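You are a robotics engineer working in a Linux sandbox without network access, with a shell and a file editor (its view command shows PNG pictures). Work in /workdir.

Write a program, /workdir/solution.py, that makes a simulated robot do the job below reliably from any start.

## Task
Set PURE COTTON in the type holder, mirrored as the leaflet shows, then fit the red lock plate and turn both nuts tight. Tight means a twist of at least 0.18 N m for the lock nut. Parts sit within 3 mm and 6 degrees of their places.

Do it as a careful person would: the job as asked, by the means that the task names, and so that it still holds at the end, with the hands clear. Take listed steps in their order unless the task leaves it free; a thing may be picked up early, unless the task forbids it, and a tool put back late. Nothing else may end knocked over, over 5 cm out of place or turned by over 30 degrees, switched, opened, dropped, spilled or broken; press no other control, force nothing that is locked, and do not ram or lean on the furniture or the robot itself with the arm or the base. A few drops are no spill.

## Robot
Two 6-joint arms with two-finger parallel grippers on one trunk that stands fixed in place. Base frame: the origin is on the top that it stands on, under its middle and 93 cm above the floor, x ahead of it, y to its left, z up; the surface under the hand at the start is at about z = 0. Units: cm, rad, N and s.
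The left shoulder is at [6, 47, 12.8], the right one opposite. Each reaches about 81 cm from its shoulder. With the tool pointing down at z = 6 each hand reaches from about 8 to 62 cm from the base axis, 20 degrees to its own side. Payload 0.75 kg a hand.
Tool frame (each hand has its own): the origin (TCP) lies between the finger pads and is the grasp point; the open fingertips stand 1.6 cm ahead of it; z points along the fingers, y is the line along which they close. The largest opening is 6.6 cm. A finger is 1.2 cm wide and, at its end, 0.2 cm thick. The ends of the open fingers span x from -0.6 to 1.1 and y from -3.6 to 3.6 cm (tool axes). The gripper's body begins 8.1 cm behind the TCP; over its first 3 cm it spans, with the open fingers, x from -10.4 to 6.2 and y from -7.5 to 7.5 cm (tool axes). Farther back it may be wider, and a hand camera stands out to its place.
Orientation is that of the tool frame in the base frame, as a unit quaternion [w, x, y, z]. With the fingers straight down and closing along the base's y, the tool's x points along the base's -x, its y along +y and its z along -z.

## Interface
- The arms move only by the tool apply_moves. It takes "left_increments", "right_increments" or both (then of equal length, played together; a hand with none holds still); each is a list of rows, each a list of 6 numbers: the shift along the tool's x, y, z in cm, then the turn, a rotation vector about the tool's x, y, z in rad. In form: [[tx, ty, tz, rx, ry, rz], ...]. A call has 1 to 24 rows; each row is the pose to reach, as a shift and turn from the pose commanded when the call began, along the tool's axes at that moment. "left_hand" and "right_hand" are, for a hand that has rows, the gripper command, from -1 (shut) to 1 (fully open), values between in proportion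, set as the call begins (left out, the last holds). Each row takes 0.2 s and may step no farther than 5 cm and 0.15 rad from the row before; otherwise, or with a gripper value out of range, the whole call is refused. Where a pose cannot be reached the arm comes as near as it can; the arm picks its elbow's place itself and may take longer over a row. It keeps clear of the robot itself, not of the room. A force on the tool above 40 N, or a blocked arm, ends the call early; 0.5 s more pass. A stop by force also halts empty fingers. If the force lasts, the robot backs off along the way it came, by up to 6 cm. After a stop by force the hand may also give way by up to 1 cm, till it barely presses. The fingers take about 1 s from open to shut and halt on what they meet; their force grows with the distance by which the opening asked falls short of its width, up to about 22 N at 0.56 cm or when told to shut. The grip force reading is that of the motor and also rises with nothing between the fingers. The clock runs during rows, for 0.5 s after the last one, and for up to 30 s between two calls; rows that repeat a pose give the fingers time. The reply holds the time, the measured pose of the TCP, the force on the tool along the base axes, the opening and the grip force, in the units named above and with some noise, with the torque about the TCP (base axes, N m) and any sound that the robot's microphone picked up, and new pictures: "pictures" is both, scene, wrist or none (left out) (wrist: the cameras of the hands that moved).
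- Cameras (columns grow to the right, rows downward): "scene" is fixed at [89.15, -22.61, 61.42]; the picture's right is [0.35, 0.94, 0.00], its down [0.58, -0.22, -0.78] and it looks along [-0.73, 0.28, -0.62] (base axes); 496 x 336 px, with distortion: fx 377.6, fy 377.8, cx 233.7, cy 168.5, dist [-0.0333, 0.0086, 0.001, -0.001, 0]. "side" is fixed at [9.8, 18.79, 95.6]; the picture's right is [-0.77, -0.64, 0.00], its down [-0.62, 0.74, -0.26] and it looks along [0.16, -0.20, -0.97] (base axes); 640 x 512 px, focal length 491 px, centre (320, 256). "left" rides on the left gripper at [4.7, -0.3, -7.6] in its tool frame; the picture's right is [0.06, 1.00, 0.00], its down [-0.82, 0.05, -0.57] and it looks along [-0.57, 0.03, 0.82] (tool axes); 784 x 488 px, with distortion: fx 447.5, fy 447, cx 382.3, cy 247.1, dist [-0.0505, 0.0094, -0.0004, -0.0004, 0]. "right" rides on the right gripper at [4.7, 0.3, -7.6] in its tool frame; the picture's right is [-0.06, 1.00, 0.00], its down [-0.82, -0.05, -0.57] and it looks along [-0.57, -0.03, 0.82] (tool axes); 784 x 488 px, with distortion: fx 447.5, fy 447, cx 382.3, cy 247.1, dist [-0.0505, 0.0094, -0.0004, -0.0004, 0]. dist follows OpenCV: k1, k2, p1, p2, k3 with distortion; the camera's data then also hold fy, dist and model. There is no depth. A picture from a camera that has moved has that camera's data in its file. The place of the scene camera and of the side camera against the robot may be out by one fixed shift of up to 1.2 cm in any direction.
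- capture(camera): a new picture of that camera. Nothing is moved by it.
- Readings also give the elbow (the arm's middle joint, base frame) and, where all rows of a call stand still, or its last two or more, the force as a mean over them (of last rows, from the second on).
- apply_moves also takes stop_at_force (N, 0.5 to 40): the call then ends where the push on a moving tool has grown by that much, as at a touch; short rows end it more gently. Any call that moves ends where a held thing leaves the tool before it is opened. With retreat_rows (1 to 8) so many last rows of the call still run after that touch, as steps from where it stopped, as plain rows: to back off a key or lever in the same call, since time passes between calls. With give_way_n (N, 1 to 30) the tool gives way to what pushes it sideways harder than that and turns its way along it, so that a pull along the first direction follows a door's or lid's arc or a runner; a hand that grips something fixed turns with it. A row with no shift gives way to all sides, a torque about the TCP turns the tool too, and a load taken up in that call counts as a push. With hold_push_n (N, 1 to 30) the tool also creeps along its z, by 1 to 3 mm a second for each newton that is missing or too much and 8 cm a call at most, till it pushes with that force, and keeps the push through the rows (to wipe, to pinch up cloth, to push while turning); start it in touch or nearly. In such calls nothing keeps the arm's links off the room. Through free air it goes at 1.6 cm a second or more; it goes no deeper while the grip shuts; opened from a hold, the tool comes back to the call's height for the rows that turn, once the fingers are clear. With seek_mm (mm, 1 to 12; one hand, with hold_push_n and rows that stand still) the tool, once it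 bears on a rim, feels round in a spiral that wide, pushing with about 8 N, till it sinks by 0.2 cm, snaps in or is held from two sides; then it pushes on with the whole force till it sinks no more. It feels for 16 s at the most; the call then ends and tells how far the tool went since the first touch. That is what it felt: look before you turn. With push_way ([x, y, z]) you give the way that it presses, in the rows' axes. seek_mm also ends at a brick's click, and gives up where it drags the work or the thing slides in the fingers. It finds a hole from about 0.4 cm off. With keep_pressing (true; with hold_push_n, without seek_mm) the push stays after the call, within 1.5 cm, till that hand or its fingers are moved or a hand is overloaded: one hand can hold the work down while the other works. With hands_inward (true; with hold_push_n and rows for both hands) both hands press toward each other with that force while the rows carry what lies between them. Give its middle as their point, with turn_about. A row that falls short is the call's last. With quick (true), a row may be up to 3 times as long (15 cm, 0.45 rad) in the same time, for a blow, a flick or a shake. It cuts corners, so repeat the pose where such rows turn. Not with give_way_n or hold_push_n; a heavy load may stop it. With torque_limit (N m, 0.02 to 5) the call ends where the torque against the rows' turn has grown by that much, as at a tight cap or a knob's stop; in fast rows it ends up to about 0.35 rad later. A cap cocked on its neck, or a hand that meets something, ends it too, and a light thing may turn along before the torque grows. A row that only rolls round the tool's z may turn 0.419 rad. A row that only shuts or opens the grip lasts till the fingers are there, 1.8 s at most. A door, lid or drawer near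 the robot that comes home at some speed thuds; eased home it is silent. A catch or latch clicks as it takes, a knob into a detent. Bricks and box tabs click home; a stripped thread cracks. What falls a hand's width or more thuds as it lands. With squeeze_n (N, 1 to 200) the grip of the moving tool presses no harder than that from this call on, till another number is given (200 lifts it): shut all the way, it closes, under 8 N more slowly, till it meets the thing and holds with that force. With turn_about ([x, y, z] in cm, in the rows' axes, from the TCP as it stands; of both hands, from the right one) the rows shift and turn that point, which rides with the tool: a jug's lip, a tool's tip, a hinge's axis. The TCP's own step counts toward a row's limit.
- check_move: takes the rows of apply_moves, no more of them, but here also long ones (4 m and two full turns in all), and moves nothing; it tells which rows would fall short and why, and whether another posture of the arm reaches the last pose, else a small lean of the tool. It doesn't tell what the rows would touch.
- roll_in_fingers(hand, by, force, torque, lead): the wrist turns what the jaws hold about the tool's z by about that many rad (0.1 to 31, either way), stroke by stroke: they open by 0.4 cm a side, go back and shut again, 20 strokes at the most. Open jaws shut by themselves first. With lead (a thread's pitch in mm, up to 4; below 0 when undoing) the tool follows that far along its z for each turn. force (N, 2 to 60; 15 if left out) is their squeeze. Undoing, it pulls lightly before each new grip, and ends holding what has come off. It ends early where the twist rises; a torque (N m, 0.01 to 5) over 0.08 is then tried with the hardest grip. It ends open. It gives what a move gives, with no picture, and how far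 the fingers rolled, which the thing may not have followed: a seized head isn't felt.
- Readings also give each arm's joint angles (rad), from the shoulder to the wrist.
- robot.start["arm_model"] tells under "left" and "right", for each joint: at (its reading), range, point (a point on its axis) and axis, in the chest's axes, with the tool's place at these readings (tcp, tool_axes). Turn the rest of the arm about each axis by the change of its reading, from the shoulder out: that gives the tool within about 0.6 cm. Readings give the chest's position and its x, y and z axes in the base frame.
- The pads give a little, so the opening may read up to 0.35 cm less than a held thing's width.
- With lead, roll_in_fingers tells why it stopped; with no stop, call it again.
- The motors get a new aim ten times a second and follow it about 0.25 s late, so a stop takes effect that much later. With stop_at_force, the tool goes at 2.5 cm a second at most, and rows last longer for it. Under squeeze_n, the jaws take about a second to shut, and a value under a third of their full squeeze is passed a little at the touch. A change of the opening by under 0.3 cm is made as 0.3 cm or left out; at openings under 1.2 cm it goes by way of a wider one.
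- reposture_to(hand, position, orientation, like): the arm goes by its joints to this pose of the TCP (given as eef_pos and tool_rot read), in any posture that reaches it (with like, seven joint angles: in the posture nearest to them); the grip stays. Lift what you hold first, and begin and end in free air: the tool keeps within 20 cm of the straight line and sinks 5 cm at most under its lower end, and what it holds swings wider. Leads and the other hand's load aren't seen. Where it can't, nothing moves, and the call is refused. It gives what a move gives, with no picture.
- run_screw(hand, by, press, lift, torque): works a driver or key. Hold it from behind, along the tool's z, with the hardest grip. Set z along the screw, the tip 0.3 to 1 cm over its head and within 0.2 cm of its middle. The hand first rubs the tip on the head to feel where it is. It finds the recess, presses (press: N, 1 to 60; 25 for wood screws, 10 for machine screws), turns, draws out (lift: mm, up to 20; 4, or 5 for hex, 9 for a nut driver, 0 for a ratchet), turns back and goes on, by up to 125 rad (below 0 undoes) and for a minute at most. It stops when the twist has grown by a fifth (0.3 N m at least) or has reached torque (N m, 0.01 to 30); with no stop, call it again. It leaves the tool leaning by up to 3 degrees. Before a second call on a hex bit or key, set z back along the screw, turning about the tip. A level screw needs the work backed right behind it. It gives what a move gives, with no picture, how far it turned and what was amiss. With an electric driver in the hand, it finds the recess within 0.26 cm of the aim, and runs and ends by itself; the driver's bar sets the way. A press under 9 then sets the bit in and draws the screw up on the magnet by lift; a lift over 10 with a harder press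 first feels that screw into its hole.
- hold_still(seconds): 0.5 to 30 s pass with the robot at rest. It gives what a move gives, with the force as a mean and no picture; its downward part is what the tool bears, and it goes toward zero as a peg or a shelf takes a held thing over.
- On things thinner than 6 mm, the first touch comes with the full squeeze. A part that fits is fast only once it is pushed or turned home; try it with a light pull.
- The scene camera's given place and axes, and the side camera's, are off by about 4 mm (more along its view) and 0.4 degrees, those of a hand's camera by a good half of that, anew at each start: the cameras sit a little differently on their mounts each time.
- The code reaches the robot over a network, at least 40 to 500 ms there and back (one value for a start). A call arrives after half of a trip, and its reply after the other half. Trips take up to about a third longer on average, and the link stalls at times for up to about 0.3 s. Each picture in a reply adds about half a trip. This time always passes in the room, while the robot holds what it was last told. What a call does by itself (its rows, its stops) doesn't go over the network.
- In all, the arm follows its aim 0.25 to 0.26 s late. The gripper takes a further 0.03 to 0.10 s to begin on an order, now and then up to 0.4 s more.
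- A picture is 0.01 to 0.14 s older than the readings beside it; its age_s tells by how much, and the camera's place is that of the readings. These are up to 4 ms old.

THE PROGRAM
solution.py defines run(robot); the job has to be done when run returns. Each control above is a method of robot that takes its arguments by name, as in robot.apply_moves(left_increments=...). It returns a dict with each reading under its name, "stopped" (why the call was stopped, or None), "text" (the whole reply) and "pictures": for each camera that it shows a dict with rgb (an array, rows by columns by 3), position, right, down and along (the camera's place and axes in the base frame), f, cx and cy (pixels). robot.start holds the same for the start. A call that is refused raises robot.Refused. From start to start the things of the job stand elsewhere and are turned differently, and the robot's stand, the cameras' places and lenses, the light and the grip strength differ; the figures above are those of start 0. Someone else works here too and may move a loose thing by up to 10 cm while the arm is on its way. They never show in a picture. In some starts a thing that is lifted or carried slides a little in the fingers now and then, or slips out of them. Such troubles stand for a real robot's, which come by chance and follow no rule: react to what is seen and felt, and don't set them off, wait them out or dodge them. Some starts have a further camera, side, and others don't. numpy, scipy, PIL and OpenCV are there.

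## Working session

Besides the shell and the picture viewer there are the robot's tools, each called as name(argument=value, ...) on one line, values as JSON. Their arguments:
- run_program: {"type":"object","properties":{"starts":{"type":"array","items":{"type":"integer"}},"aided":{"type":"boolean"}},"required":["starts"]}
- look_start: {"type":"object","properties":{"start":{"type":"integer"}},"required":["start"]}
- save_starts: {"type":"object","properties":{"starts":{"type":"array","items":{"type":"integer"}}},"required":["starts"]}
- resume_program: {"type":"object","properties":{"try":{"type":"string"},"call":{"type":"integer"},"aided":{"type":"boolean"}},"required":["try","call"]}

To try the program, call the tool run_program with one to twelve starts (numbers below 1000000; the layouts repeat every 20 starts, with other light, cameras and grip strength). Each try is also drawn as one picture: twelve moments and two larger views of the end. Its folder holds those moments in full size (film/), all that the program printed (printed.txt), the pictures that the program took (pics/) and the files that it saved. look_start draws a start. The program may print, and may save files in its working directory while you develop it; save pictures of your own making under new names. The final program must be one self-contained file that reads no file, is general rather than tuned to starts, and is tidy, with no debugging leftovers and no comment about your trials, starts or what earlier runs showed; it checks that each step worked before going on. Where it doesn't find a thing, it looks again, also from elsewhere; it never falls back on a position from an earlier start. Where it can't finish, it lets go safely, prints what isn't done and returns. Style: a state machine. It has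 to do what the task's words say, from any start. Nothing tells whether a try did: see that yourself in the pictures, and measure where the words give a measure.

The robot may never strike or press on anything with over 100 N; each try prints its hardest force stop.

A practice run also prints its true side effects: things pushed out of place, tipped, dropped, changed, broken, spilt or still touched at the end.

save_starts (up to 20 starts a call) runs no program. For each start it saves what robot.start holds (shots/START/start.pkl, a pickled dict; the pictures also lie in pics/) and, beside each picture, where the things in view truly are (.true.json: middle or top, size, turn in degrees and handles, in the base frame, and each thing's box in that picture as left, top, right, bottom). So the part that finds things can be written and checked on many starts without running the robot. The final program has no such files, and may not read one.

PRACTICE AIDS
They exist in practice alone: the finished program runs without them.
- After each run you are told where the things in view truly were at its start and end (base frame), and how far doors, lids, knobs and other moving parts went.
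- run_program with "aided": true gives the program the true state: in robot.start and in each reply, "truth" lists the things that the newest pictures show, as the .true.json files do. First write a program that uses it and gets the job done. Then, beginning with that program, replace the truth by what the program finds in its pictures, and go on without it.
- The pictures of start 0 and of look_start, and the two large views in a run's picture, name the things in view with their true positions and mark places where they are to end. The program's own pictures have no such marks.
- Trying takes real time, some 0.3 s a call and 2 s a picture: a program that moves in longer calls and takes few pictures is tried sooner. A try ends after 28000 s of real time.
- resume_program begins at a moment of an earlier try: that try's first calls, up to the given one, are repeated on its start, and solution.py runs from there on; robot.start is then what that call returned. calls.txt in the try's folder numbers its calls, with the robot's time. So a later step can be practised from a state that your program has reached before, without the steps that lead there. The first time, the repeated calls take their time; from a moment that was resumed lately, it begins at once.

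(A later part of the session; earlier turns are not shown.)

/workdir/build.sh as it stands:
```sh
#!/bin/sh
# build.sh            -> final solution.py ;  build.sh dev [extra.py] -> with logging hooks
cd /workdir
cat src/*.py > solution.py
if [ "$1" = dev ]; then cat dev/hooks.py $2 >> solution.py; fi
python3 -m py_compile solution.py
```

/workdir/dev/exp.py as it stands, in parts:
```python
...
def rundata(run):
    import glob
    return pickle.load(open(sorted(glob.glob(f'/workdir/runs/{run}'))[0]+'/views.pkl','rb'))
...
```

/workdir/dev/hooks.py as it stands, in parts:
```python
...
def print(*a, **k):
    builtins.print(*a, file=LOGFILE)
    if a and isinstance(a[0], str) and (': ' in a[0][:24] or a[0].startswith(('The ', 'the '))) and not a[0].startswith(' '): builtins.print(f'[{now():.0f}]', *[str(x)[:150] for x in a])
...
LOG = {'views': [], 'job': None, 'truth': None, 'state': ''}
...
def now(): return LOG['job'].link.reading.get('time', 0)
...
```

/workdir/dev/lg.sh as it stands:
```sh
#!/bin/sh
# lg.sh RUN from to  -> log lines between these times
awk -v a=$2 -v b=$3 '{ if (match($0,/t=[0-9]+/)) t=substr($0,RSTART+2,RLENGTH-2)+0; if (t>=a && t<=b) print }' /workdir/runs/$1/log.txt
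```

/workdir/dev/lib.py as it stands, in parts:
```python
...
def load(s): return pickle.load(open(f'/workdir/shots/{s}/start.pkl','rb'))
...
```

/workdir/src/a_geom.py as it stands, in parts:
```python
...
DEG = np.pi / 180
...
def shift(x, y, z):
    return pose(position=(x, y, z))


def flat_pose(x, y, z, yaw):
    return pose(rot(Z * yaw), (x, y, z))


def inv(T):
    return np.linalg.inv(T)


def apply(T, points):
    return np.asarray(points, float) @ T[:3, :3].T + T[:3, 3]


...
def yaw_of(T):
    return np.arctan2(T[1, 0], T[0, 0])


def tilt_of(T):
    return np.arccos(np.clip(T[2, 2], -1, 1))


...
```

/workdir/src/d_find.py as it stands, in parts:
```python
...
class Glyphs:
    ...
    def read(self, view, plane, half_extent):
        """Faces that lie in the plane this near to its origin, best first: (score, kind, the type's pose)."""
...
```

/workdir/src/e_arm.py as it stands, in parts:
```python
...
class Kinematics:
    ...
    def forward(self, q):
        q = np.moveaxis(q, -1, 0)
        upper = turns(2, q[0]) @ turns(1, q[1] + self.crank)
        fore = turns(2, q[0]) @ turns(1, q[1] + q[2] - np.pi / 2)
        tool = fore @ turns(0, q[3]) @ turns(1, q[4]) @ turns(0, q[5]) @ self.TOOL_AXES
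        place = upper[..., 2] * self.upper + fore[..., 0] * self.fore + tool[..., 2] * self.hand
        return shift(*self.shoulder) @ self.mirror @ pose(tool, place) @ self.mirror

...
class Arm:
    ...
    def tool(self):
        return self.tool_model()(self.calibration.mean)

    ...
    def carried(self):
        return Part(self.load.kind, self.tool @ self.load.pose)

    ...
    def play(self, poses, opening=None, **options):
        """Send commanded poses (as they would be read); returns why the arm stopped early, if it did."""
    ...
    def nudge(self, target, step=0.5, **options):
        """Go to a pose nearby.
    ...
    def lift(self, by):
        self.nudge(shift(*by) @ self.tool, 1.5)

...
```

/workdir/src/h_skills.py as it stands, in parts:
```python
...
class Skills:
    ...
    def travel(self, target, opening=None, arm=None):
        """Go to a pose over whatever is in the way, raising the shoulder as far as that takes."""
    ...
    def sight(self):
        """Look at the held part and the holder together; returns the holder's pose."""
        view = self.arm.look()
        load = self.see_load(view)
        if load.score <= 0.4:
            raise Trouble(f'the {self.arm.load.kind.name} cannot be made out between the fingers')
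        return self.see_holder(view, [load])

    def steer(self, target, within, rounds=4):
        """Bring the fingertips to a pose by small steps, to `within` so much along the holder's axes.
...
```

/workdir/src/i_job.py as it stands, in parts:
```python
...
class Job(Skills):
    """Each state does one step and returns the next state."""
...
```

```bash
cd /workdir; dev/lg.sh 028_start140 85 200 | cut -c1-190
```

```text
   look #20 left t=87
   mat [33.   -4.25] 1.0 parts 18
      U@[35.67 -7.51  2.26]y150t0
      O@[21.37 13.73  2.29]y-4t0
      C@[17.9  -0.75  2.3 ]y151t0
      ?type@[20.53 21.18  1.07]y0t0
      ?type@[52.02  9.79  1.07]y0t0
      lock nut@[45.63 -8.52  1.77]y-0t0
      lock plate@[46.44  1.55  1.48]y17t0
      E@[ 37.01 -11.74   2.25]y-55t0
      T@[ 47.16 -23.11   2.26]y113t0
      O@[ 39.28 -24.91   2.27]y29t0
      ?type@[ 40.42 -34.23   1.07]y0t0
      ?type@[ 23.68 -31.97   1.07]y0t0
      lock nut@[ 33.01 -23.15   1.75]y0t0
      P@[43.78 15.14  2.26]y-13t0
      diamond@[35.19  2.75  2.27]y118t0
      N@[34.71  8.07  2.28]y24t0
      T@[27.68 14.82  2.26]y131t0
      ?type@[50.76 21.82  1.07]y0t0
check_holder t=87 cpu=8 left
   look #21 left t=92
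      holder 0.92 off [-0.09  0.06 -0.01  0.24  0.05 -0.21] at [26.39 -6.49] 83.3 true [26.1, -6.6] 83.0
   look #22 left t=94
      holder 0.92 off [ 0.06 -0.06  0.01  0.    0.01  0.07] at [26.46 -6.43] 83.4 true [26.1, -6.6] 83.0
approach t=94 cpu=9 left
   left lock plate@[46.44  1.55  1.48]y17t0 -> place tooltilt 10 open 6.6 cost 3.9
   look #23 left t=100
      searched 0.92 n116 moved [ 0.    0.01  0.02  0.23  0.01 -0.02]
      confirm lock plate@[46.37  1.52  1.61]y17t1
go_down t=100 cpu=9 left
         nudge miss [-0.12 -0.11  0.63]  F [-4. -5.  1.] t=103
         nudge miss [0.06 0.02 0.08]  F [ 2.  2. -2.] t=105
        steer [0.06 0.02 0.08]
         nudge miss [-0.09  0.03  0.09]  F [ 9. 11. -3.] t=107
        steer [-0.09  0.03  0.09]
pick t=107 cpu=9 left
         shut gap 4.82 gf 26.9
         nudge miss [ 0.06 -0.03 -0.09]  F [ 7.  8. -6.] t=110
set_part t=110 cpu=9 left
   look #24 left t=114
      load 0.92 n117 vs plan [-0.   -0.03 -0.13 -0.23  0.07  0.21] gap 4.82
      holder 0.77 off [ 0.02 -0.09 -0.03  0.04 -0.06  0.03] at [26.55 -6.42] 83.4 true [26.1, -6.6] 83.0
         nudge miss [ 0.09  0.01 -0.37]  F [-2. -2.  0.] t=116
        steer [ 0.09  0.01 -0.37]
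   look #25 left t=116
      load 0.89 n117 vs plan [-0.   -0.03 -0.13 -0.24  0.1   0.24] gap 4.82
      holder 0.69 off [-0.24 -0.03 -0.02  0.38  0.18  0.13] at [26.56 -6.66] 83.5 true [26.1, -6.6] 83.0
         nudge miss [-0.03  0.09 -0.03]  F [-0.  0. -2.] t=118
         nudge miss [ 0.03  0.02 -0.  ] trim F [-5. -3.  0.] t=120
        steer [-0.    0.02 -0.02]
         nudge miss [-0.06  0.05  0.49]  F [ 8.  3. -1.] t=121
        steer [-0.07  0.05  0.  ]
         nudge miss [-0.12 -0.05  0.55]  F [11.  5.  2.] t=123
         nudge miss [-0.06 -0.05  0.01] trim F [3. 1. 2.] t=124
         nudge miss [ 0.   -0.05  0.01] trim F [3. 2. 0.] t=126
        steer [-0.05 -0.05  0.  ]
         nudge miss [-0.09 -0.03  0.55]  F [3. 2. 6.] t=128
         nudge miss [-0.02 -0.01 -0.05] trim F [-8. -4.  8.] t=129
        steer [-0.02 -0.03 -0.06]
         nudge miss [-0.1  -0.02  0.29]  F [-8. -4.  9.] t=131
         nudge miss [-0.1  0.   0. ] trim F [-7. -4.  7.] t=133
         nudge miss [ 0.22  0.1  -0.37] trim F [ 9.  6. -0.] t=134
        steer [ 0.22  0.09 -0.38]
set_part: the lock plate does not go in
recover t=134 cpu=10 left
         nudge miss [ 0.23  0.17 -1.3 ]  F [ 8.  3. -6.] t=138
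choose_for_load t=138 cpu=10 left
set_part t=138 cpu=10 left
   look #26 left t=139
      load 0.86 n118 vs plan [ 0.03  0.    0.21  0.84 -1.73  0.03] gap 4.82
      holder 0.76 off [ 0.03  0.11 -0.06  0.16 -0.11 -0.09] at [26.46 -6.62] 83.4 true [26.1, -6.6] 83.0
         nudge miss [-0.03  0.03  0.05]  F [ 7.  3. -3.] t=142
        steer [-0.03  0.03  0.05]
   look #27 left t=142
      load 0.90 n117 vs plan [ 0.03  0.01  0.22  0.84 -2.71  0.08] gap 4.82
      holder 0.68 off [-0.01  0.04  0.01  0.21  0.06  0.5 ] at [26.42 -6.62] 83.9 true [26.1, -6.6] 83.0
         nudge miss [ 0.08 -0.07 -0.24]  F [-6. -2. -1.] t=144
         nudge miss [-0.02 -0.11  0.02] trim F [-10.  -3.   3.] t=146
         nudge miss [-0.05 -0.03 -0.02] trim F [-1. -0. -1.] t=147
         nudge miss [ 0.09  0.01 -0.26]  F [-4. -3. -2.] t=149
         nudge miss [ 0.07  0.01 -0.16]  F [ 3.  1. -5.] t=150
        steer [ 0.07  0.01 -0.16]
         nudge miss [-0.05 -0.11  0.55]  F [-4. -3.  2.] t=152
         nudge miss [-0.01 -0.07  0.01] trim F [-7. -4.  1.] t=154
         nudge miss [ 0.02 -0.06 -0.04] trim F [-11.  -6.   2.] t=155
        steer [-0.05 -0.06 -0.06]
         nudge miss [-0.09 -0.05  0.55]  F [-4. -3.  5.] t=157
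         nudge miss [-0.09  0.    0.  ] trim F [-9. -5.  2.] t=158
         nudge miss [-0.09  0.    0.  ] trim F [-11.  -6.   5.] t=160
        steer [-0.09 -0.05 -0.  ]
         nudge miss [-0.06 -0.04  0.54]  F [-4. -3.  7.] t=161
        steer [-0.06 -0.03 -0.  ]
         nudge miss [-0.04 -0.03  0.54]  F [-7. -3. 12.] t=163
        steer [-0.04 -0.03 -0.  ]
set_part: the lock plate does not go in
recover t=163 cpu=10 left
         nudge miss [ 0.26  0.23 -1.63]  F [ 4. -0. -5.] t=167
choose_for_load t=167 cpu=10 left
set_part t=167 cpu=10 left
   look #28 left t=168
      load 0.91 n117 vs plan [-0.01  0.01  0.02  0.22 -0.22 -0.11] gap 4.82
      holder 0.74 off [ 0.08 -0.08 -0.08  0.08 -0.27 -0.4 ] at [26.5  -6.55] 83.5 true [26.1, -6.6] 83.0
         nudge miss [ 0.1  -0.03 -0.14]  F [-0.  0. -3.] t=171
        steer [ 0.1  -0.03 -0.14]
   look #29 left t=171
      load 0.89 n117 vs plan [-0.    0.01  0.02  0.22 -0.23 -0.02] gap 4.82
      holder 0.76 off [-0.02  0.05  0.04 -0.27  0.07  0.09] at [26.45 -6.56] 83.6 true [26.1, -6.6] 83.0
         nudge miss [ 0.11 -0.13  0.08]  F [-1. -1. -1.] t=173
         nudge miss [-0.02  0.07  0.04] trim F [ 0.  0. -1.] t=175
         nudge miss [ 0.01 -0.02  0.  ] trim F [ 2.  1. -0.] t=176
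        steer [-0.01 -0.01  0.11]
         nudge miss [ 0.03 -0.09  0.52]  F [3. 2. 3.] t=178
         nudge miss [-0.11 -0.1   0.03] trim F [-3. -2.  2.] t=180
         nudge miss [-0.05 -0.14  0.01] trim F [-1. -2.  2.] t=181
        steer [-0.05 -0.14 -0.  ]
         nudge miss [-0.1  -0.11  0.57]  F [2. 0. 4.] t=183
         nudge miss [-0.1  -0.1   0.03] trim F [-2. -1.  5.] t=184
         nudge miss [-0.07 -0.05  0.01] trim F [2. 0. 2.] t=186
        steer [-0.08 -0.06 -0.01]
         nudge miss [-0.04 -0.04  0.56]  F [-5. -2.  9.] t=188
        steer [-0.04 -0.04  0.  ]
         nudge miss [-0.03 -0.02  0.5 ]  F [11.  4.  6.] t=189
        steer [-0.03 -0.02  0.  ]
set_part: the lock plate does not go in
recover t=189 cpu=11 left
         nudge miss [ 0.24  0.3  -1.92]  F [-6. -3. -0.] t=193
choose_for_load t=193 cpu=11 left
ERROR: ^^^^^^^^^^^^^^^^
  File "solution.py", line 1473, in plan_put
    n = costs.argmin()
ValueError: attempt to get argmin of an empty sequence

 Traceback (most recent call last):
  File "solution.py", line 2261, in run
    try: job.run()
         ~~~~~~~^^
  File "solution.py", line 1704, in run
    state = state()
  File "solution.py", line 2196, in g
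    r = f(*a, **k)
  File "solution.py", line 1914, in choose_for_load
    self.plan = (again and plan_fit(bench, grips, plan.place)) or plan_put(bench, self.arms, grips, anyhow=True)
                                                                  ~~~~~~~~^^^^^^^^^^^^^^^^^^^^^^^^^^^^^^^^^^^^^^
  File "solution.py", line 1473, in plan_put
    n = costs.argmin()
ValueError: attempt to get argmin of an empty sequence
```

```bash
cd /workdir; dev/lg.sh 028_start142 100 560 | grep -v "nudge miss\|steer\|  roll\|holder 0" | cut -c1-170
```

```text
   look #22 left t=106
   mat [37.5  1. ] 0.0 parts 20
      T@[34.12 -7.41  2.27]y-54t0
      ?type@[ 45.04 -29.16   1.07]y0t0
      ?type@[ 53.37 -27.56   1.07]y0t0
      O@[ 21.84 -17.89   2.28]y59t0
      U@[ 24.53 -13.54   2.25]y-61t0
      E@[ 30.96 -14.52   2.26]y51t0
      ?type@[ 27.99 -27.87   1.07]y0t0
      lock nut@[39.65 19.62  1.77]y0t0
      lock plate@[35.99  6.65  1.65]y-94t0
      C@[30.45 18.43  2.28]y-72t0
      O@[46.68 15.55  2.28]y37t0
      lock nut@[49.17 21.55  1.78]y-0t0
      diamond@[ 48.51 -17.2    2.26]y52t0
      T@[52.1  -8.87  2.26]y163t0
      P@[49.1  -3.54  2.28]y126t0
      N@[45.36  0.56  2.28]y80t0
      diamond@[38.01 -7.66  2.26]y129t0
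      R@[41.03 -1.88  2.29]y50t0
      ?type@[ 48.5  -27.92   1.07]y0t0
      ?type@[ 51.24 -27.88   1.07]y0t0
check_holder t=106 cpu=9 left
   look #23 left t=111
   look #24 left t=114
approach t=114 cpu=9 left
   left lock plate@[35.99  6.65  1.65]y-94t0 -> place tooltilt 0 open 6.6 cost 2.3
   look #25 left t=117
      searched 0.95 n119 moved [-0.    0.01  0.02  0.04 -0.03 -0.  ]
      confirm lock plate@[35.93  6.6   1.79]y-94t0
go_down t=117 cpu=10 left
pick t=124 cpu=10 left
         shut gap 4.8 gf 32.2
set_part t=127 cpu=10 left
      reply: ['stopped in row 5 (left hand): the held thing left the tool; the commanded pose is now the measured one']
set_part: the lock plate slipped out of the left hand
recover t=129 cpu=10 left
begin_survey t=133 cpu=10 left
survey t=133 cpu=10 left
   look #26 left t=136
   look #27 left t=139
   look #28 left t=142
   look #29 left t=146
   look #30 left t=150
   look #31 left t=153
   look #32 left t=158
   look #33 left t=162
survey t=170 cpu=11 right
   look #34 right t=175
   look #35 right t=178
   look #36 right t=181
   look #37 right t=184
   look #38 right t=193
   mat [37.5   0.75] 0.0 parts 20
      lock nut@[39.59 19.54  1.78]y0t0
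      T@[52.09 -8.9   2.28]y163t0
      P@[49.1  -3.57  2.28]y127t0
      N@[45.34  0.54  2.3 ]y80t0
      lock nut@[49.07 21.6   1.76]y-0t0
      U@[ 24.65 -13.51   2.26]y-61t0
      O@[ 21.95 -17.88   2.28]y60t0
      ?type@[ 28.16 -27.21   1.07]y0t0
      ?type@[ 47.35 -27.96   1.07]y0t0
      ?type@[ 49.8  -27.88   1.07]y0t0
      ?type@[ 52.29 -27.88   1.07]y0t0
      ?type@[ 54.83 -27.87   1.07]y0t0
      C@[30.54 18.61  2.3 ]y-70t0
      T@[33.93 -7.49  2.28]y-54t0
      R@[41.11 -1.81  2.28]y50t0
      lock plate@[35.9   6.55  1.71]y-89t0
      diamond@[ 48.41 -17.06   2.25]y-126t1
      E@[ 30.93 -14.55   2.28]y52t0
      diamond@[38.04 -7.55  2.26]y130t0
      O@[46.73 15.6   2.29]y38t0
approach t=193 cpu=15 right
   left lock plate@[35.9   6.55  1.71]y-89t0 -> place tooltilt 0 open 6.6 cost 6.1
   look #39 left t=207
      searched 0.97 n111 moved [ 0.   -0.    0.01 -0.17 -0.02  0.  ]
      confirm lock plate@[35.83  6.41  1.67]y-89t0
go_down t=207 cpu=15 left
pick t=215 cpu=15 left
         shut gap 4.8 gf 32.5
set_part t=219 cpu=15 left
   look #40 left t=226
      load 0.96 n117 vs plan [ 0.    0.14 -0.03  0.08 -0.12 -0.04] gap 4.8
   look #41 left t=230
      load 0.94 n117 vs plan [ 0.    0.14 -0.03  0.13 -0.23 -0.07] gap 4.8
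   look #42 left t=240
      load 0.95 n117 vs plan [ 0.    0.14 -0.02  0.46 -0.21 -0.07] gap 4.8
release t=240 cpu=16 left
   look #43 left t=245
      place lock plate 0.91 n117 off [ 0.01  0.03  0.    0.01  0.   -0.64]
approach t=245 cpu=16 left
   left lock nut@[39.59 19.54  1.78]y0t0 -> place tooltilt 0 open 4.5 cost 0.7
   look #44 left t=249
      searched 0.73 n89 moved [0.02 0.03 0.42 0.04 0.04 0.  ]
      searched 0.45 n141 moved [ 0.02  0.01 -0.43 -0.07  0.04 -0.  ]
      confirm lock nut@[39.61 19.57  2.2 ]y0t0
      flipped lock nut@[39.61 19.57  2.2 ]y0t180
approach t=249 cpu=17 left
   left lock nut@[39.61 19.57  2.2 ]y0t180 -> aside [30.71  2.82  2.72] tilt 110 tooltilt 30 open 4.5 cost 27.8
   look #45 left t=253
      searched 0.86 n83 moved [ 0.    0.01 -0.04  0.12 -0.11  0.  ]
      searched 0.51 n142 moved [ 0.03 -0.07  0.06  0.02 -0.05 -0.  ]
      confirm lock nut@[39.62 19.57  1.69]y-0t0
      flipped lock nut@[39.62 19.57  1.69]y-0t180
go_down t=253 cpu=18 left
pick t=260 cpu=18 left
         shut gap 2.33 gf 32.8
put_aside t=263 cpu=18 left
   look #46 left t=268
      load 0.36 n115 vs plan [ 0.01  0.06 -0.26  0.01  0.14 -0.  ] gap 2.33
   look #47 left t=277
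approach t=277 cpu=18 left
   left lock nut@[49.07 21.6   1.76]y-0t0 -> place tooltilt 20 open 4.5 cost 2.9
   look #48 left t=282
      searched 0.79 n87 moved [-0.    0.   -0.02 -0.    0.03  0.  ]
      searched 0.40 n136 moved [ 0.01 -0.01  0.05 -0.14 -0.18 -0.  ]
      confirm lock nut@[49.11 21.56  1.73]y0t0
go_down t=282 cpu=19 left
pick t=290 cpu=19 left
         shut gap 2.39 gf 32.2
set_part t=294 cpu=19 left
   look #49 left t=297
      load 0.79 n58 vs plan [ 0.04  0.13  0.19  0.87 -0.06 -0.  ] gap 2.39
   look #50 left t=300
      load 0.85 n58 vs plan [ 0.04  0.13  0.23  1.12 -0.17 -0.  ] gap 2.39
   look #51 left t=304
      load 0.85 n56 vs plan [ 0.04  0.12  0.24  1.26 -0.39 -0.  ] gap 2.39
release t=304 cpu=19 left
   look #52 left t=309
      place lock nut 0.79 n84 off [ 0.01  0.01  0.52 -0.02  0.04 -0.  ]
reach_nut t=309 cpu=20 left
   look #53 left t=317
run_nut_down t=320 cpu=20 left
   look #54 left t=321
         shut gap 2.39 gf 33.1
run_nut_down t=336 cpu=20 left
   look #55 left t=340
         shut gap 2.39 gf 33.6
run_nut_down t=351 cpu=20 left
   look #56 left t=355
         shut gap 2.39 gf 33.5
run_nut_down t=367 cpu=21 left
   look #57 left t=371
         shut gap 2.39 gf 32.9
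run_nut_down t=383 cpu=21 left
   look #58 left t=387
         shut gap 2.39 gf 33.1
run_nut_down t=398 cpu=21 left
   look #59 left t=402
         shut gap 2.36 gf 32.9
run_nut_down t=414 cpu=21 left
   look #60 left t=418
         shut gap 2.33 gf 33.3
run_nut_down t=430 cpu=22 left
   look #61 left t=434
         shut gap 2.33 gf 33.1
tighten_nut t=441 cpu=22 left
   look #62 left t=442
         shut gap 2.36 gf 32.8
   look #63 left t=449
         shut gap 2.36 gf 32.8
inspect t=456 cpu=22 left
   ?type@[30.07  2.42  2.2 ]y0t0
   look #64 left t=460
   look #65 left t=465
      identify 0.84 lock nut@[30.52  2.83  2.67]y119t90
approach t=465 cpu=26 left
   left lock nut@[30.52  2.83  2.67]y119t90 -> aside [30.31  0.64  1.42] tilt 20 tooltilt 30 open 4.5 cost 7.5
   look #66 left t=472
      searched 0.89 n106 moved [-0.24 -0.09 -0.1   0.2  -0.01  0.  ]
      confirm lock nut@[30.45  2.75  2.42]y119t91
go_down t=472 cpu=26 left
pick t=480 cpu=26 left
         shut gap 2.33 gf 33.2
put_aside t=484 cpu=26 left
   look #67 left t=487
      load 0.85 n75 vs plan [ 0.21  0.14  0.2  -0.41  0.63  0.  ] gap 2.33
   look #68 left t=499
approach t=499 cpu=27 left
   left lock nut@[30.44  2.05  1.87]y-0t0 -> place tooltilt 0 open 4.5 cost 1.5
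   look #69 left t=504
      searched 0.77 n89 moved [-0.25 -0.09  0.4   0.11  0.06 -0.  ]
      searched 0.54 n140 moved [-0.25  0.08 -0.55 -0.02  0.13  0.  ]
      confirm lock nut@[30.19  1.96  2.27]y-0t0
go_down t=504 cpu=27 left
pick t=509 cpu=27 left
         shut gap 2.36 gf 33.2
set_part t=512 cpu=27 left
   look #70 left t=515
      load 0.87 n58 vs plan [ 0.07  0.02 -0.2  -0.25  1.86  0.  ] gap 2.36
   look #71 left t=518
      load 0.88 n58 vs plan [ 0.05  0.01 -0.16 -0.31  2.18  0.  ] gap 2.36
   look #72 left t=527
      load 0.86 n58 vs plan [ 0.06  0.01 -0.19 -0.47  2.53  0.  ] gap 2.36
set_part: the holder is not where it was
recover t=527 cpu=28 left
find_holder t=531 cpu=28 left
   look #73 left t=536
   look #74 left t=539
   look #75 left t=542
   look #76 left t=547
      load 0.85 n59 vs plan [ 0.1   0.01 -0.31 -0.53  2.88  0.  ] gap 2.36
   look #77 left t=552
   look #78 left t=555
   look #79 left t=558
```

```bash
cd /workdir/dev; cat show.py; cat zoom.py; cat exp.py; python3 show.py 028_start140 25 27 29
```

```text
from exp import *
# show.py RUN i j k ... : views with the known parts drawn
V=runviews(sys.argv[1]); ims=[]
KINDS={**TYPES,'lock plate':PLATE,'lock nut':NUT,'type':BLOCK}
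for i in map(int,sys.argv[2:]):
    v=V[i]; d=v.d; B=[Body(KINDS[n].shape,T) for n,T,s in d['parts'] if s]
    if 'seen_load' in d: B.append(Body(KINDS[d['load'][0]].shape,inv(d['mount'])@d['seen_load'],held=True))
    if 'seen_holder' in d: B.append(Body(HOLDER,d['seen_holder']))
    im=v.rgb[:,:,::-1].copy()
    for b in B:
        for p in visible_edges(v,v.pose,b,B)[1]: im[int(round(p[1])),int(round(p[0]))]=(255,0,255)
    ims.append(label(im,f"#{i} {d['state']} t={d['time']:.0f}"))
sheet(ims,2 if len(ims)<5 else 3,sc=1 if len(ims)<5 else .7)
from exp import *
# zoom.py RUN i j k ... : the held part with its fit, enlarged
V=runviews(sys.argv[1]); ims=[]
KINDS={**TYPES,'lock plate':PLATE,'lock nut':NUT,'type':BLOCK}
for i in map(int,sys.argv[2:]):
    v=V[i]; d=v.d; B=[]
    if 'seen_load' in d: B.append(Body(KINDS[d['load'][0]].shape,inv(d['mount'])@d['seen_load'],held=True))
    if 'seen_holder' in d: B.append(Body(HOLDER,d['seen_holder'])); B+=[Body(KINDS[n].shape,d['seen_holder']@T) for n,T,f in d['places'] if f]
    im=draw(v,v.pose,B,sc=3,col=(255,0,255))
    ims.append(label(im[0:720,800:1520],f"#{i} {d['state']} t={d['time']:.0f}"))
sheet(ims,2)
import sys; sys.path.insert(0,'/workdir/dev')
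from lib import *
DOWN=np.diag([-1.,1,-1])
def toolR(yaw=0,pitch=0): return rot(Z*yaw*DEG)@DOWN@rot(Y*pitch*DEG)
class Rec:
    """logs every call"""
    def __init__(s,robot): s._r=robot; s.log=[]; s.start=robot.start; s.Refused=robot.Refused; s.tag=''; s.truth={}; s.note(robot.start)
    def note(s,r):
        if r.get('truth'): s.last_truth=r['truth']
    def __getattr__(s,n):
        f=getattr(s._r,n)
        def g(**k):
            r=f(**k); s.note(r); s.log.append((s.tag,n,k,{a:b for a,b in r.items() if a!='pictures'})); return r
        return g
class E:
    def __init__(s,robot,cal=None):
        s.robot=Rec(robot); s.link=Link(s.robot); s.cal=Calibration(); s.views=[]
        if cal: s.cal.mean,s.cal.covariance=pickle.load(open(cal,'rb'))
        s.arms={h:Arm(h,s.link,s.cal) for h in('left','right')}
        s.things=robot.start.get('truth')
        if not cal:
            for h,a in s.arms.items(): print('mount',h,a.calibrate_mount(robot.start['pictures'][h]))
            t=s.find('holder')[0]; s.cal.put_holder(flat_pose(*t['centre'][:2],0,t['yaw']*DEG),1.)
    def find(s,n): return [t for t in s.things if n in t['name']]
    def look(s,a,tag=''):
        v=a.look(); v.tag=tag; v.gap=a.gap; v.mount=a.mount(); v.tool=a.tool; v.q=a.read_joints(); v.cmd=a.command; v.readp=a.read_pose()
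        s.views.append({k:x for k,x in v.__dict__.items() if k not in('tone','camera_model','_strength')}); s.views[-1]['truth']=s.robot.last_truth
        return v
    def see_holder(s,a,tag='cal',cover=(),v=None):
        v=v or s.look(a,tag); cal=s.cal
        predict=lambda m: inv(cal.holder(m))@v.camera_model(m)
        sp=cal.spread(predict); b=Body(HOLDER,cal.holder()); d=norm(v.pose[:3,3]-b.pose[:3,3])
        reach=int(np.clip(2.5*v.focal[0]*np.hypot(sp[:2].max()/d,sp[3:5].max()),9,66)); n=int(2.5*sp[5]/(1.5*DEG))
        best=(0,None,None)
        for g in camera_guesses(v,[b],reach,np.arange(-n,n+1)*1.5*DEG,4,cover):
            c,info=fit(v,[b],sp*2,(10,7,5,3,2,2) if reach>25 else (5,3,2,2),g,cover)
            if b.score>best[0]: best=(b.score,c,info)
        ok=best[0]>.6 and cal.update(predict,inv(b.pose)@best[1],best[2],cal.PLAY)
        print(tag,a.side,'reach',reach,n,'score %.2f'%best[0],ok,'miss',pose_to_twist(inv(v.pose)@best[1])*[1,1,1,57,57,57],'holder',cal.mean[24:]*[1,1,57.3])
        s.views[-1]['fitted']=best[1]; s.views[-1]['holder']=b.pose
        return best
    def aim(s,a,p,R,dist,row=110):
        ray=a.mount()[:3,:3]@unit(np.array([0,(row-247)/447,1]))
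        return pose(R,np.array(p)-R@(a.mount()[:3,3]+ray*dist))
    def park(s,a): a.move(pose(toolR(0),[24,30 if a.side=='left' else -30,20]))
    def calibrate(s,a):
        H=s.cal.holder()[:3,3]; base=np.degrees(np.arctan2(*(H-a.kinematics.shoulder)[1::-1]))
        for yaw,pitch,roll,d in((0,10,0,24),(-70,0,12,20),(-140,15,0,22),(-30,25,-15,19),(70,0,-12,19),(140,15,0,22)):
            R=toolR(base+yaw,pitch)@rot(X*roll*DEG); T=s.aim(a,H+Z,R,d)
            if not a.can_reach(T): print('skip',yaw); continue
            a.move(T); s.see_holder(a)
    def save(s):
        pickle.dump(s.views,open('views.pkl','wb')); pickle.dump(s.robot.log,open('calls.pkl','wb')); pickle.dump((s.cal.mean,s.cal.covariance),open('cal.pkl','wb'))
def loadviews(run):
    out=[]
    for d in pickle.load(open(f'/workdir/runs/{run}/views.pkl','rb')):
        v=View.__new__(View); v.__dict__.update(d); v.tone=np.sqrt(v.rgb.astype(np.float32)+12); v._strength=None; out.append(v)
    return out
def rect(v,T,xs,ys,axes=(0,1)):
    g=np.zeros((len(ys),len(xs),3)); g[...,axes[0]]=xs[None]; g[...,axes[1]]=ys[:,None]
    return v.sample(v.rgb,v.project(apply(T,g)))
def truth(s):
    import json
    return json.load(open(f'/workdir/shots/{s%20}/pics/000_scene.true.json'))['things']
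def crop(v,c,r,sc): 
    c=np.round(c).astype(int); im=cv2.copyMakeBorder(v.rgb[:,:,::-1],r,r,r,r,0)[c[1]:c[1]+2*r,c[0]:c[0]+2*r]
    return cv2.resize(im,None,fx=sc,fy=sc,interpolation=cv2.INTER_CUBIC)
def kind(n): return TYPES['diamond'] if 'diamond' in n else TYPES[n[7].upper()] if 'type' in n else PLATE if 'plate' in n else NUT
def grip_pose(flip,pitch,h): return shift(0,0,h+.53*abs(np.sin(pitch*DEG)))@pose(toolR(180*flip,pitch))@shift(*-TIP)
def st(a,tag,target=None,r=None):
    T=a.tool; s=f"{tag} t={a.link.reading['time']:.1f} F={a.read('contact_force')} gap={a.gap} gf={a.read('grip_force')} lag={(a.read_pose()[:3,3]-a.command[:3,3])}"
    if target is not None: s+=f" err={T[:3,3]-target[:3,3]} {rotvec(T[:3,:3]@target[:3,:3].T)/DEG}"
    print(s,a.link.reading.get('stopped') or '')
def refine(v,k,T,spread,reach=24,cover=()):
    b=Body(k.shape,T,spread); best=None
    for g in camera_guesses(v,[b],reach,keep=3,cover=cover):
        M=v.pose@inv(g)@T; bb=Body(k.shape,pose(T[:3,:3],np.r_[M[:2,3],T[2,3]]),spread); fit(v,[bb],None,(6,4,3,2),cover=cover)
        if best is None or bb.score>best.score: best=bb
    return best
def mkview(d):
    v=View.__new__(View); v.d=d; v.K=d['K']; v.focal=np.array([v.K[0,0],v.K[1,1]]); v.rgb=cv2.imdecode(d['jpg'],1); v.size=np.array(v.rgb.shape[1::-1])
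    v.pose=d['pose']; v.clear=np.unpackbits(d['clear'])[:v.rgb.shape[0]*v.rgb.shape[1]].reshape(v.rgb.shape[:2])>0
    v.tone=np.sqrt(v.rgb.astype(np.float32)+12); v._strength=None; v.sort_colours(); return v
def rundata(run):
    import glob
    return pickle.load(open(sorted(glob.glob(f'/workdir/runs/{run}'))[0]+'/views.pkl','rb'))
class Lazy:
    def __init__(s,D): s.D=D; s.c={}
    def __len__(s): return len(s.D)
    def __getitem__(s,i):
        if i>=len(s.D): raise IndexError
        if i not in s.c:
            if len(s.c)>90: s.c.clear()
            s.c[i]=mkview(s.D[i])
        return s.c[i]
def runviews(run): return Lazy(rundata(run))
```

View /workdir/view/a.png

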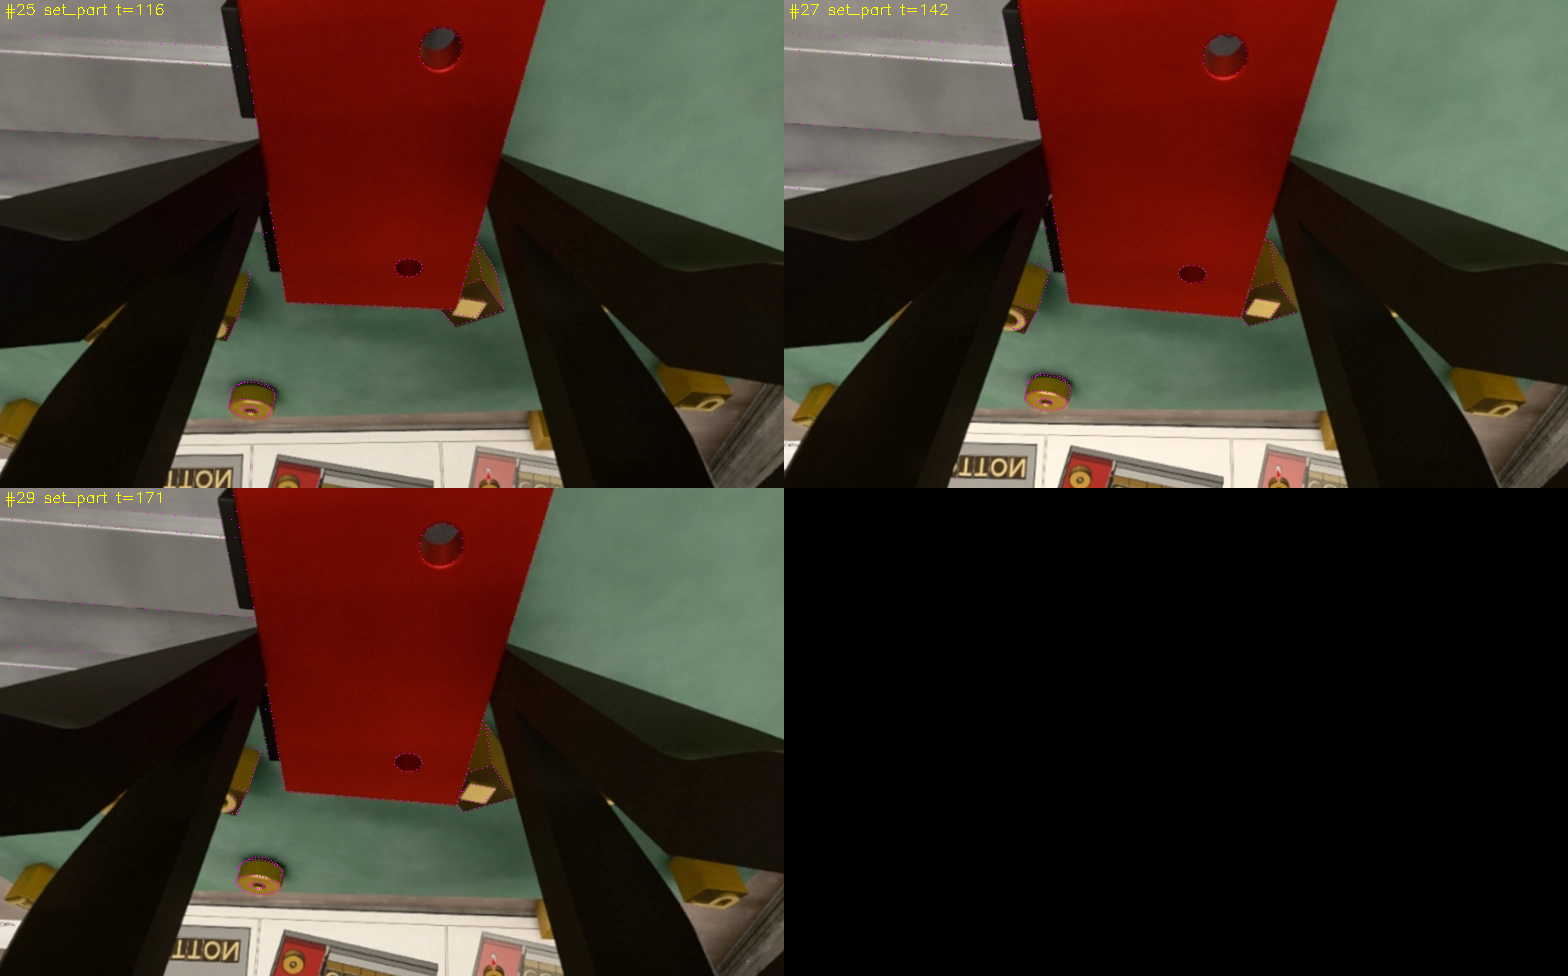

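```bash
cd /workdir/runs; for d in 02[3-8]*; do echo "$d: $(grep -E '^(set_part|pick|go_down|approach|release|reach_nut|run_nut_down|tighten_nut|check_holder|put_aside|inspect|survey|calibrate|find_holder|push): |^the ' $d/log.txt | sed 's/^[a-z_]*: //' | sort | uniq -c | tr -s ' ' | tr '\n' ';')"; done; df -h /workdir | tail -1; du -sh /workdir/runs
```

```text
023_start120: 
023_start124:  1 the E slipped out of the right hand;
024_start126:  1 the N slipped out of the right hand;
024_start127:  6 the lock plate does not go in;
024_start128:  1 the diamond slipped out of the right hand; 1 the type slipped out of the right hand;
024_start129:  2 the lock nut has not gone in;
024_start131:  1 the N slipped out of the right hand;
024_start134: 
025_start122: 
025_start125: 
025_start130:  1 the lock plate does not go in;
025_start132:  1 the lock plate does not go in;
025_start133:  1 the fingers do not come round the nut;
025_start135:  1 the T slipped out of the right hand; 1 the lock nut slipped out of the right hand;
025_start136:  1 the diamond slipped out of the left hand; 1 the lock nut slipped out of the left hand;
025_start137:  3 the lock plate does not go in;
025_start138: 
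025_start139: 
025_start141: 
025_start143:  1 the type was not gripped;
026_start139: 
026_start159: 
027_start102: 
027_start110:  1 the lock nut slipped out of the right hand;
028_start140:  3 the lock plate does not go in;
028_start142:  1 the holder is not where it was; 1 the lock plate slipped out of the left hand;
/dev/vda        252G  4.7G   77G   6% /
3.1G	/workdir/runs
```

```bash
cd /workdir/dev; cat lib.py; cat > t70.py <<'E'
from exp import *
import glob
for run in ['024_start127','025_start130','025_start132','025_start137','028_start140','025_start122','025_start125','025_start141']:
    D=rundata(run); print(run)
    for i,d in enumerate(D):
        if d['load'] and d['load'][0]=='lock plate' and 'seen_holder' in d and 'seen_load' in d:
            o=inv(d['seen_holder'])@d['tool']@d['seen_load']
            s=f"  #{i} t={d['time']:.0f} est {o[:3,3]} yaw {yaw_of(o)/DEG:.1f} tilt {tilt_of(o)/DEG:.1f} toolpitch {np.degrees(np.arcsin((inv(d['seen_holder'])@d['tool'])[:3,2][1])):.0f} camy {(inv(d['seen_holder'])@d['pose'])[:3,3]}"
            T={t['name']:t for t in d['truth'] or []}
            if 'lock plate' in T and 'type holder' in T:
                h,p=T['type holder'],T['lock plate']; H=flat_pose(*h['centre'][:2],1.12,h['yaw']*DEG)
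                s+=f" true {apply(inv(H),p['centre'])-(0,0,.45)} {p['yaw']-h['yaw']:.1f}"
            print(s)
print(T['lock plate'])
E
python3 t70.py
```

```text
import glob,pickle,sys,time
exec(''.join(open(f).read() for f in sorted(glob.glob('/workdir/src/*.py'))))
np.set_printoptions(precision=2,suppress=True,linewidth=170)
def load(s): return pickle.load(open(f'/workdir/shots/{s}/start.pkl','rb'))
def views(run):
    L=pickle.load(open(f'/workdir/runs/{run}/log.pkl','rb'))
    for tag,c,r in L:
        for h,p in r.get('pictures',{}).items():
            v=View(p); v.tag=tag; v.cmd=c; v.r=r; v.h=h; yield v
def draw(v,cam,bodies,im=None,col=(0,0,255),sc=1):
    if im is None: im=cv2.resize(v.rgb[:,:,::-1],None,fx=sc,fy=sc,interpolation=cv2.INTER_CUBIC)
    for b in bodies:
        for p in visible_edges(v,cam,b,bodies)[1]:
            p=(p+.5)*sc-.5; cv2.circle(im,(int(p[0]*16),int(p[1]*16)),16,col,-1,cv2.LINE_AA,4)
    return im
def sheet(ims,cols,out='a',sc=1):
    ims=[cv2.resize(i,None,fx=sc,fy=sc,interpolation=cv2.INTER_AREA) for i in ims]
    H=max(i.shape[0] for i in ims);W=max(i.shape[1] for i in ims)
    ims=[cv2.copyMakeBorder(i,0,H-i.shape[0],0,W-i.shape[1],0) for i in ims]
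    while len(ims)%cols: ims.append(ims[0]*0)
    cv2.imwrite(f'/workdir/view/{out}.png',np.vstack([np.hstack(ims[i:i+cols]) for i in range(0,len(ims),cols)]))
def label(im,t,at=(4,14)):
    im=np.ascontiguousarray(im); cv2.putText(im,str(t),at,0,.5,(0,255,255),1); return im
024_start127
  #106 t=840 est [ 6.22 -0.13  6.84] yaw -0.8 tilt 1.0 toolpitch 21 camy [ 5.64 -8.08 14.18] true [6.4  0.01 6.83] 180.0
  #107 t=846 est [ 6.37 -0.01  3.96] yaw 0.1 tilt 0.7 toolpitch 20 camy [ 5.8  -7.82 11.46] true [6.6  0.02 3.93] 181.0
  #108 t=870 est [ 6.4  -0.09  6.53] yaw -0.3 tilt 0.3 toolpitch 21 camy [ 5.83 -8.07 13.84] true [6.6  0.02 6.53] 181.0
  #109 t=874 est [ 6.42 -0.3   4.12] yaw -0.2 tilt 0.5 toolpitch 20 camy [ 5.82 -8.18 11.54] true [ 6.6  -0.18  4.13] 181.0
  #110 t=902 est [6.33 0.07 6.59] yaw 0.1 tilt 0.4 toolpitch 21 camy [ 5.8  -7.95 13.84] true [6.5  0.11 6.53] 181.0
  #111 t=906 est [6.34 0.24 4.1 ] yaw -0.1 tilt 0.5 toolpitch 21 camy [ 5.79 -7.67 11.47] true [6.6  0.32 4.13] 181.0
  #115 t=966 est [ 5.94 -0.07  6.5 ] yaw 0.1 tilt 0.9 toolpitch 21 camy [ 5.45 -8.05 14.07] true [6.1  0.01 6.43] 181.0
  #116 t=970 est [6.47 0.06 4.26] yaw -0.1 tilt 0.3 toolpitch 20 camy [ 5.95 -7.79 11.97] true [6.7  0.12 4.23] 181.0
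  #117 t=1005 est [ 6.39 -0.28  6.37] yaw -0.5 tilt 0.0 toolpitch 21 camy [ 5.82 -8.24 14.23] true [ 6.6  -0.18  6.33] 180.0
  #118 t=1008 est [ 6.3  -0.31  4.15] yaw -0.1 tilt 0.6 toolpitch 20 camy [ 5.8  -8.19 12.08] true [ 6.51 -0.29  4.13] 181.0
  #119 t=1036 est [6.51 0.14 6.67] yaw -0.0 tilt 1.3 toolpitch 22 camy [ 5.96 -7.9  14.36] true [6.7  0.22 6.63] 181.0
  #120 t=1040 est [6.32 0.09 4.03] yaw -0.2 tilt 0.5 toolpitch 21 camy [ 5.92 -7.85 11.83] true [6.5  0.11 4.03] 181.0
  #124 t=1104 est [6.25 0.18 6.28] yaw 0.4 tilt 0.6 toolpitch -20 camy [ 6.78  7.98 14.  ] true [6.2  0.21 6.33] 1.0
  #125 t=1109 est [6.37 0.03 4.29] yaw -0.0 tilt 0.3 toolpitch -20 camy [ 6.92  7.86 11.97] true [6.3  0.11 4.33] 1.0
  #126 t=1117 est [ 6.3  -0.03  2.3 ] yaw -0.2 tilt 0.5 toolpitch -20 camy [ 6.8   7.77 10.01] true [6.1  0.01 2.33] 1.0
025_start130
  #86 t=590 est [ 6.12 -0.33  6.82] yaw -0.5 tilt 1.1 toolpitch 21 camy [ 5.88 -7.59 14.35] true [ 6.   -0.2   6.83] 0.0
  #87 t=593 est [ 6.46 -0.03  3.89] yaw -0.5 tilt 0.5 toolpitch 20 camy [ 6.04 -7.2  11.51] true [6.4  0.11 3.83] 1.0
  #88 t=624 est [6.09 0.1  6.59] yaw 1.1 tilt 0.9 toolpitch 21 camy [ 5.93 -7.19 14.04] true [6.   0.1  6.53] 1.0
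  #89 t=626 est [ 6.24 -0.33  4.22] yaw -0.4 tilt 0.7 toolpitch 20 camy [ 5.92 -7.47 11.81] true [ 6.21 -0.29  4.13] 0.0
  #90 t=634 est [ 6.2  -0.13  2.24] yaw 0.1 tilt 0.8 toolpitch 21 camy [ 6.08 -7.33  9.76] true [ 6.2  -0.09  2.23] 1.0
025_start132
  #95 t=604 est [6.13 0.15 5.95] yaw -0.4 tilt 0.2 toolpitch 20 camy [ 6.11 -7.47 14.03] true [6.   0.2  5.93] 0.0
  #96 t=607 est [ 6.34 -0.04  4.43] yaw -0.4 tilt 0.2 toolpitch 20 camy [ 6.26 -7.69 12.49] true [6.2  0.   4.43] 0.0
  #97 t=627 est [ 6.23 -0.03  6.31] yaw 0.1 tilt 0.9 toolpitch 20 camy [ 6.25 -7.71 14.29] true [6.1  0.1  6.23] 0.0
  #98 t=629 est [ 6.38 -0.39  4.17] yaw -0.4 tilt 0.4 toolpitch 20 camy [ 6.39 -7.99 12.23] true [ 6.3  -0.3   4.13] 0.0
  #99 t=640 est [ 6.2  -0.12  2.21] yaw -0.0 tilt 1.8 toolpitch 20 camy [ 6.34 -7.72 10.23] true [ 6.2  -0.1   2.23] 1.0
025_start137
  #113 t=832 est [ 6.27 -0.07  6.  ] yaw -0.3 tilt 0.5 toolpitch 1 camy [ 6.48 -4.71 15.65] true [ 6.18 -0.03  5.93] -1.0
  #114 t=835 est [6.34 0.05 4.52] yaw 0.2 tilt 0.3 toolpitch 1 camy [ 6.63 -4.59 14.17] true [6.26 0.08 4.53] 0.0
  #115 t=860 est [ 6.19 -0.    6.43] yaw -0.0 tilt 0.7 toolpitch 1 camy [ 6.39 -4.7  16.05] true [6.17 0.07 6.43] 0.0
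  #116 t=862 est [ 6.29 -0.31  3.82] yaw 0.1 tilt 0.1 toolpitch 0 camy [ 6.6  -4.93 13.46] true [ 6.33 -0.31  3.83] 0.0
  #117 t=885 est [6.25 0.18 6.19] yaw 0.0 tilt 0.7 toolpitch 1 camy [ 6.5  -4.49 15.8 ] true [6.25 0.18 6.13] 0.0
  #118 t=888 est [6.31 0.08 3.94] yaw 0.1 tilt 0.0 toolpitch 0 camy [ 6.62 -4.49 13.59] true [6.26 0.08 3.93] 0.0
  #122 t=942 est [6.24 0.14 6.49] yaw -0.3 tilt 0.6 toolpitch 10 camy [ 6.51 -6.02 14.85] true [6.15 0.16 6.53] 0.0
  #123 t=947 est [6.19 0.03 4.09] yaw 0.0 tilt 0.3 toolpitch 10 camy [ 6.51 -6.08 12.48] true [6.07 0.05 4.13] 0.0
  #124 t=955 est [6.25 0.07 2.28] yaw -0.0 tilt 0.4 toolpitch 10 camy [ 6.64 -6.05 10.68] true [6.17 0.07 2.33] 0.0
028_start140
  #24 t=114 est [ 6.33 -0.25  6.47] yaw 0.2 tilt 0.8 toolpitch -11 camy [ 6.16  5.7  15.11] true [ 6.19 -0.35  6.33] 0.0
  #25 t=116 est [6.58 0.05 3.84] yaw 0.2 tilt 0.5 toolpitch -11 camy [ 6.3   5.94 12.52] true [ 6.25 -0.04  3.73] 0.0
  #26 t=139 est [ 6.32 -0.03  6.93] yaw -0.0 tilt 1.6 toolpitch -11 camy [ 6.13  5.92 15.36] true [ 5.95 -0.08  6.83] 0.0
  #27 t=142 est [6.24 0.14 4.21] yaw -0.3 tilt 1.1 toolpitch -11 camy [ 6.28  6.08 12.63] true [5.93 0.12 4.13] 0.0
  #28 t=168 est [6.16 0.09 6.58] yaw 0.2 tilt 0.3 toolpitch -12 camy [ 6.36  6.11 14.92] true [5.84 0.01 6.43] 0.0
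  #29 t=171 est [ 6.36 -0.3   3.98] yaw 0.2 tilt 0.6 toolpitch -11 camy [ 6.49  5.62 12.39] true [ 6.08 -0.26  4.03] 0.0
025_start122
  #85 t=731 est [ 6.33 -0.11  6.6 ] yaw 0.1 tilt 0.6 toolpitch -0 camy [ 6.5  -4.54 16.23] true [ 6.34 -0.07  6.53] 1.0
  #86 t=735 est [ 6.13 -0.11  4.17] yaw -0.1 tilt 0.2 toolpitch -0 camy [ 6.39 -4.59 13.77] true [ 6.04 -0.04  4.13] 1.0
  #87 t=744 est [6.27 0.01 1.99] yaw -0.4 tilt 0.2 toolpitch -0 camy [ 6.49 -4.46 11.58] true [6.15 0.05 1.93] 0.0
025_start125
  #95 t=690 est [ 6.14 -0.18  6.39] yaw -0.2 tilt 0.6 toolpitch 31 camy [ 5.81 -1.11 16.77] true [ 5.9  -0.2   6.33] 0.0
  #96 t=693 est [ 6.39 -0.02  4.46] yaw -0.3 tilt 0.3 toolpitch 30 camy [ 6.17 -0.84 14.84] true [ 6.2  -0.09  4.43] -1.0
  #97 t=704 est [ 6.15 -0.05  2.39] yaw -0.2 tilt 0.7 toolpitch 30 camy [ 5.76 -0.94 12.76] true [ 6.   -0.1   2.43] 0.0
025_start141
  #96 t=650 est [6.07 0.19 6.43] yaw -0.0 tilt 0.9 toolpitch -21 camy [ 5.96 -0.74 17.25] true [6.   0.1  6.53] 0.0
  #97 t=654 est [6.32 0.01 4.08] yaw 0.2 tilt 0.7 toolpitch -19 camy [ 6.02 -1.15 14.86] true [ 6.3  -0.1   3.93] 0.0
  #98 t=665 est [6.14 0.01 2.24] yaw 1.0 tilt 0.0 toolpitch -19 camy [ 6.02 -1.17 13.02] true [ 6.2  -0.1   2.23] 0.0
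{'name': 'lock plate', 'centre': [33.9, -5.3, 3.8], 'size': [5.2, 9.0, 0.9], 'yaw': -90.0, 'tilt': 0, 'foot_top_z': [3.3, 4.3]}
```

```bash
cd /workdir; cp -r src backups/src6; cat > dev/seektest.py <<'E'
_lp = list_places
def list_places():
    P = _lp()[-3:]; P[0].after = []; return P
def _set_part(self):
    arm, place, spot = self.arm, self.plan.place, self.plan.spot
    holder = self.bench.holder
    for n, (ax, ay, force, mm) in enumerate([(0, 0.22, 2, 4), (0.22, 0, 2, 4), (0, -0.22, 2, 4), (-0.22, 0, 2, 4), (0.2, 0.2, 4, 5), (-0.2, -0.2, 4, 5)]):
        def goal(x, z): return holder @ shift(x + ax, ay, z) @ spot @ inv(arm.load.pose)
        def offset(): return (inv(holder) @ arm.carried.pose)[:3, 3] - spot[:3, 3]
        print('TEST', ax, ay, force, mm)
        self.travel(goal(-4.5, place.entry + 3))
        holder = self.sight()
        self.steer(goal(0, place.entry + 1.1), (0.2, 0.2, 0.4), 2)
        self.steer(goal(0, place.entry + 0.3), (0.07, 0.06, 0.25), 4)
        arm.nudge(goal(0, place.entry - 0.5), 0.4)
        print('TEST touch', offset() - Z * place.entry, arm.read('contact_force'), now())
        if offset()[2] > place.entry - 0.25:
            before = arm.command
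            st = arm.play([arm.command] * 3, hold_push_n=force, seek_mm=mm, push_way=(-arm.tool[2, :3]).tolist())
            print('TEST seek', st, offset() - Z * place.entry, arm.read('contact_force'), now())
            arm.command = arm.kinematics.forward(arm.angles)
        holder = self.sight()
        T = {t['name']: t for t in LOG['truth']}
        print('TEST end', offset() - Z * place.entry, [(T[k]['centre'], T[k]['yaw'], T[k].get('tilt')) for k in ('type holder', 'lock plate') if k in T])
        for _ in range(2): arm.lift(Z * 1.2)
        arm.lift(Z * 2)
    return None
Job.set_part = _set_part
Job.put_down = lambda s: None
E
./build.sh dev dev/seektest.py
```

```text
(no output)
```

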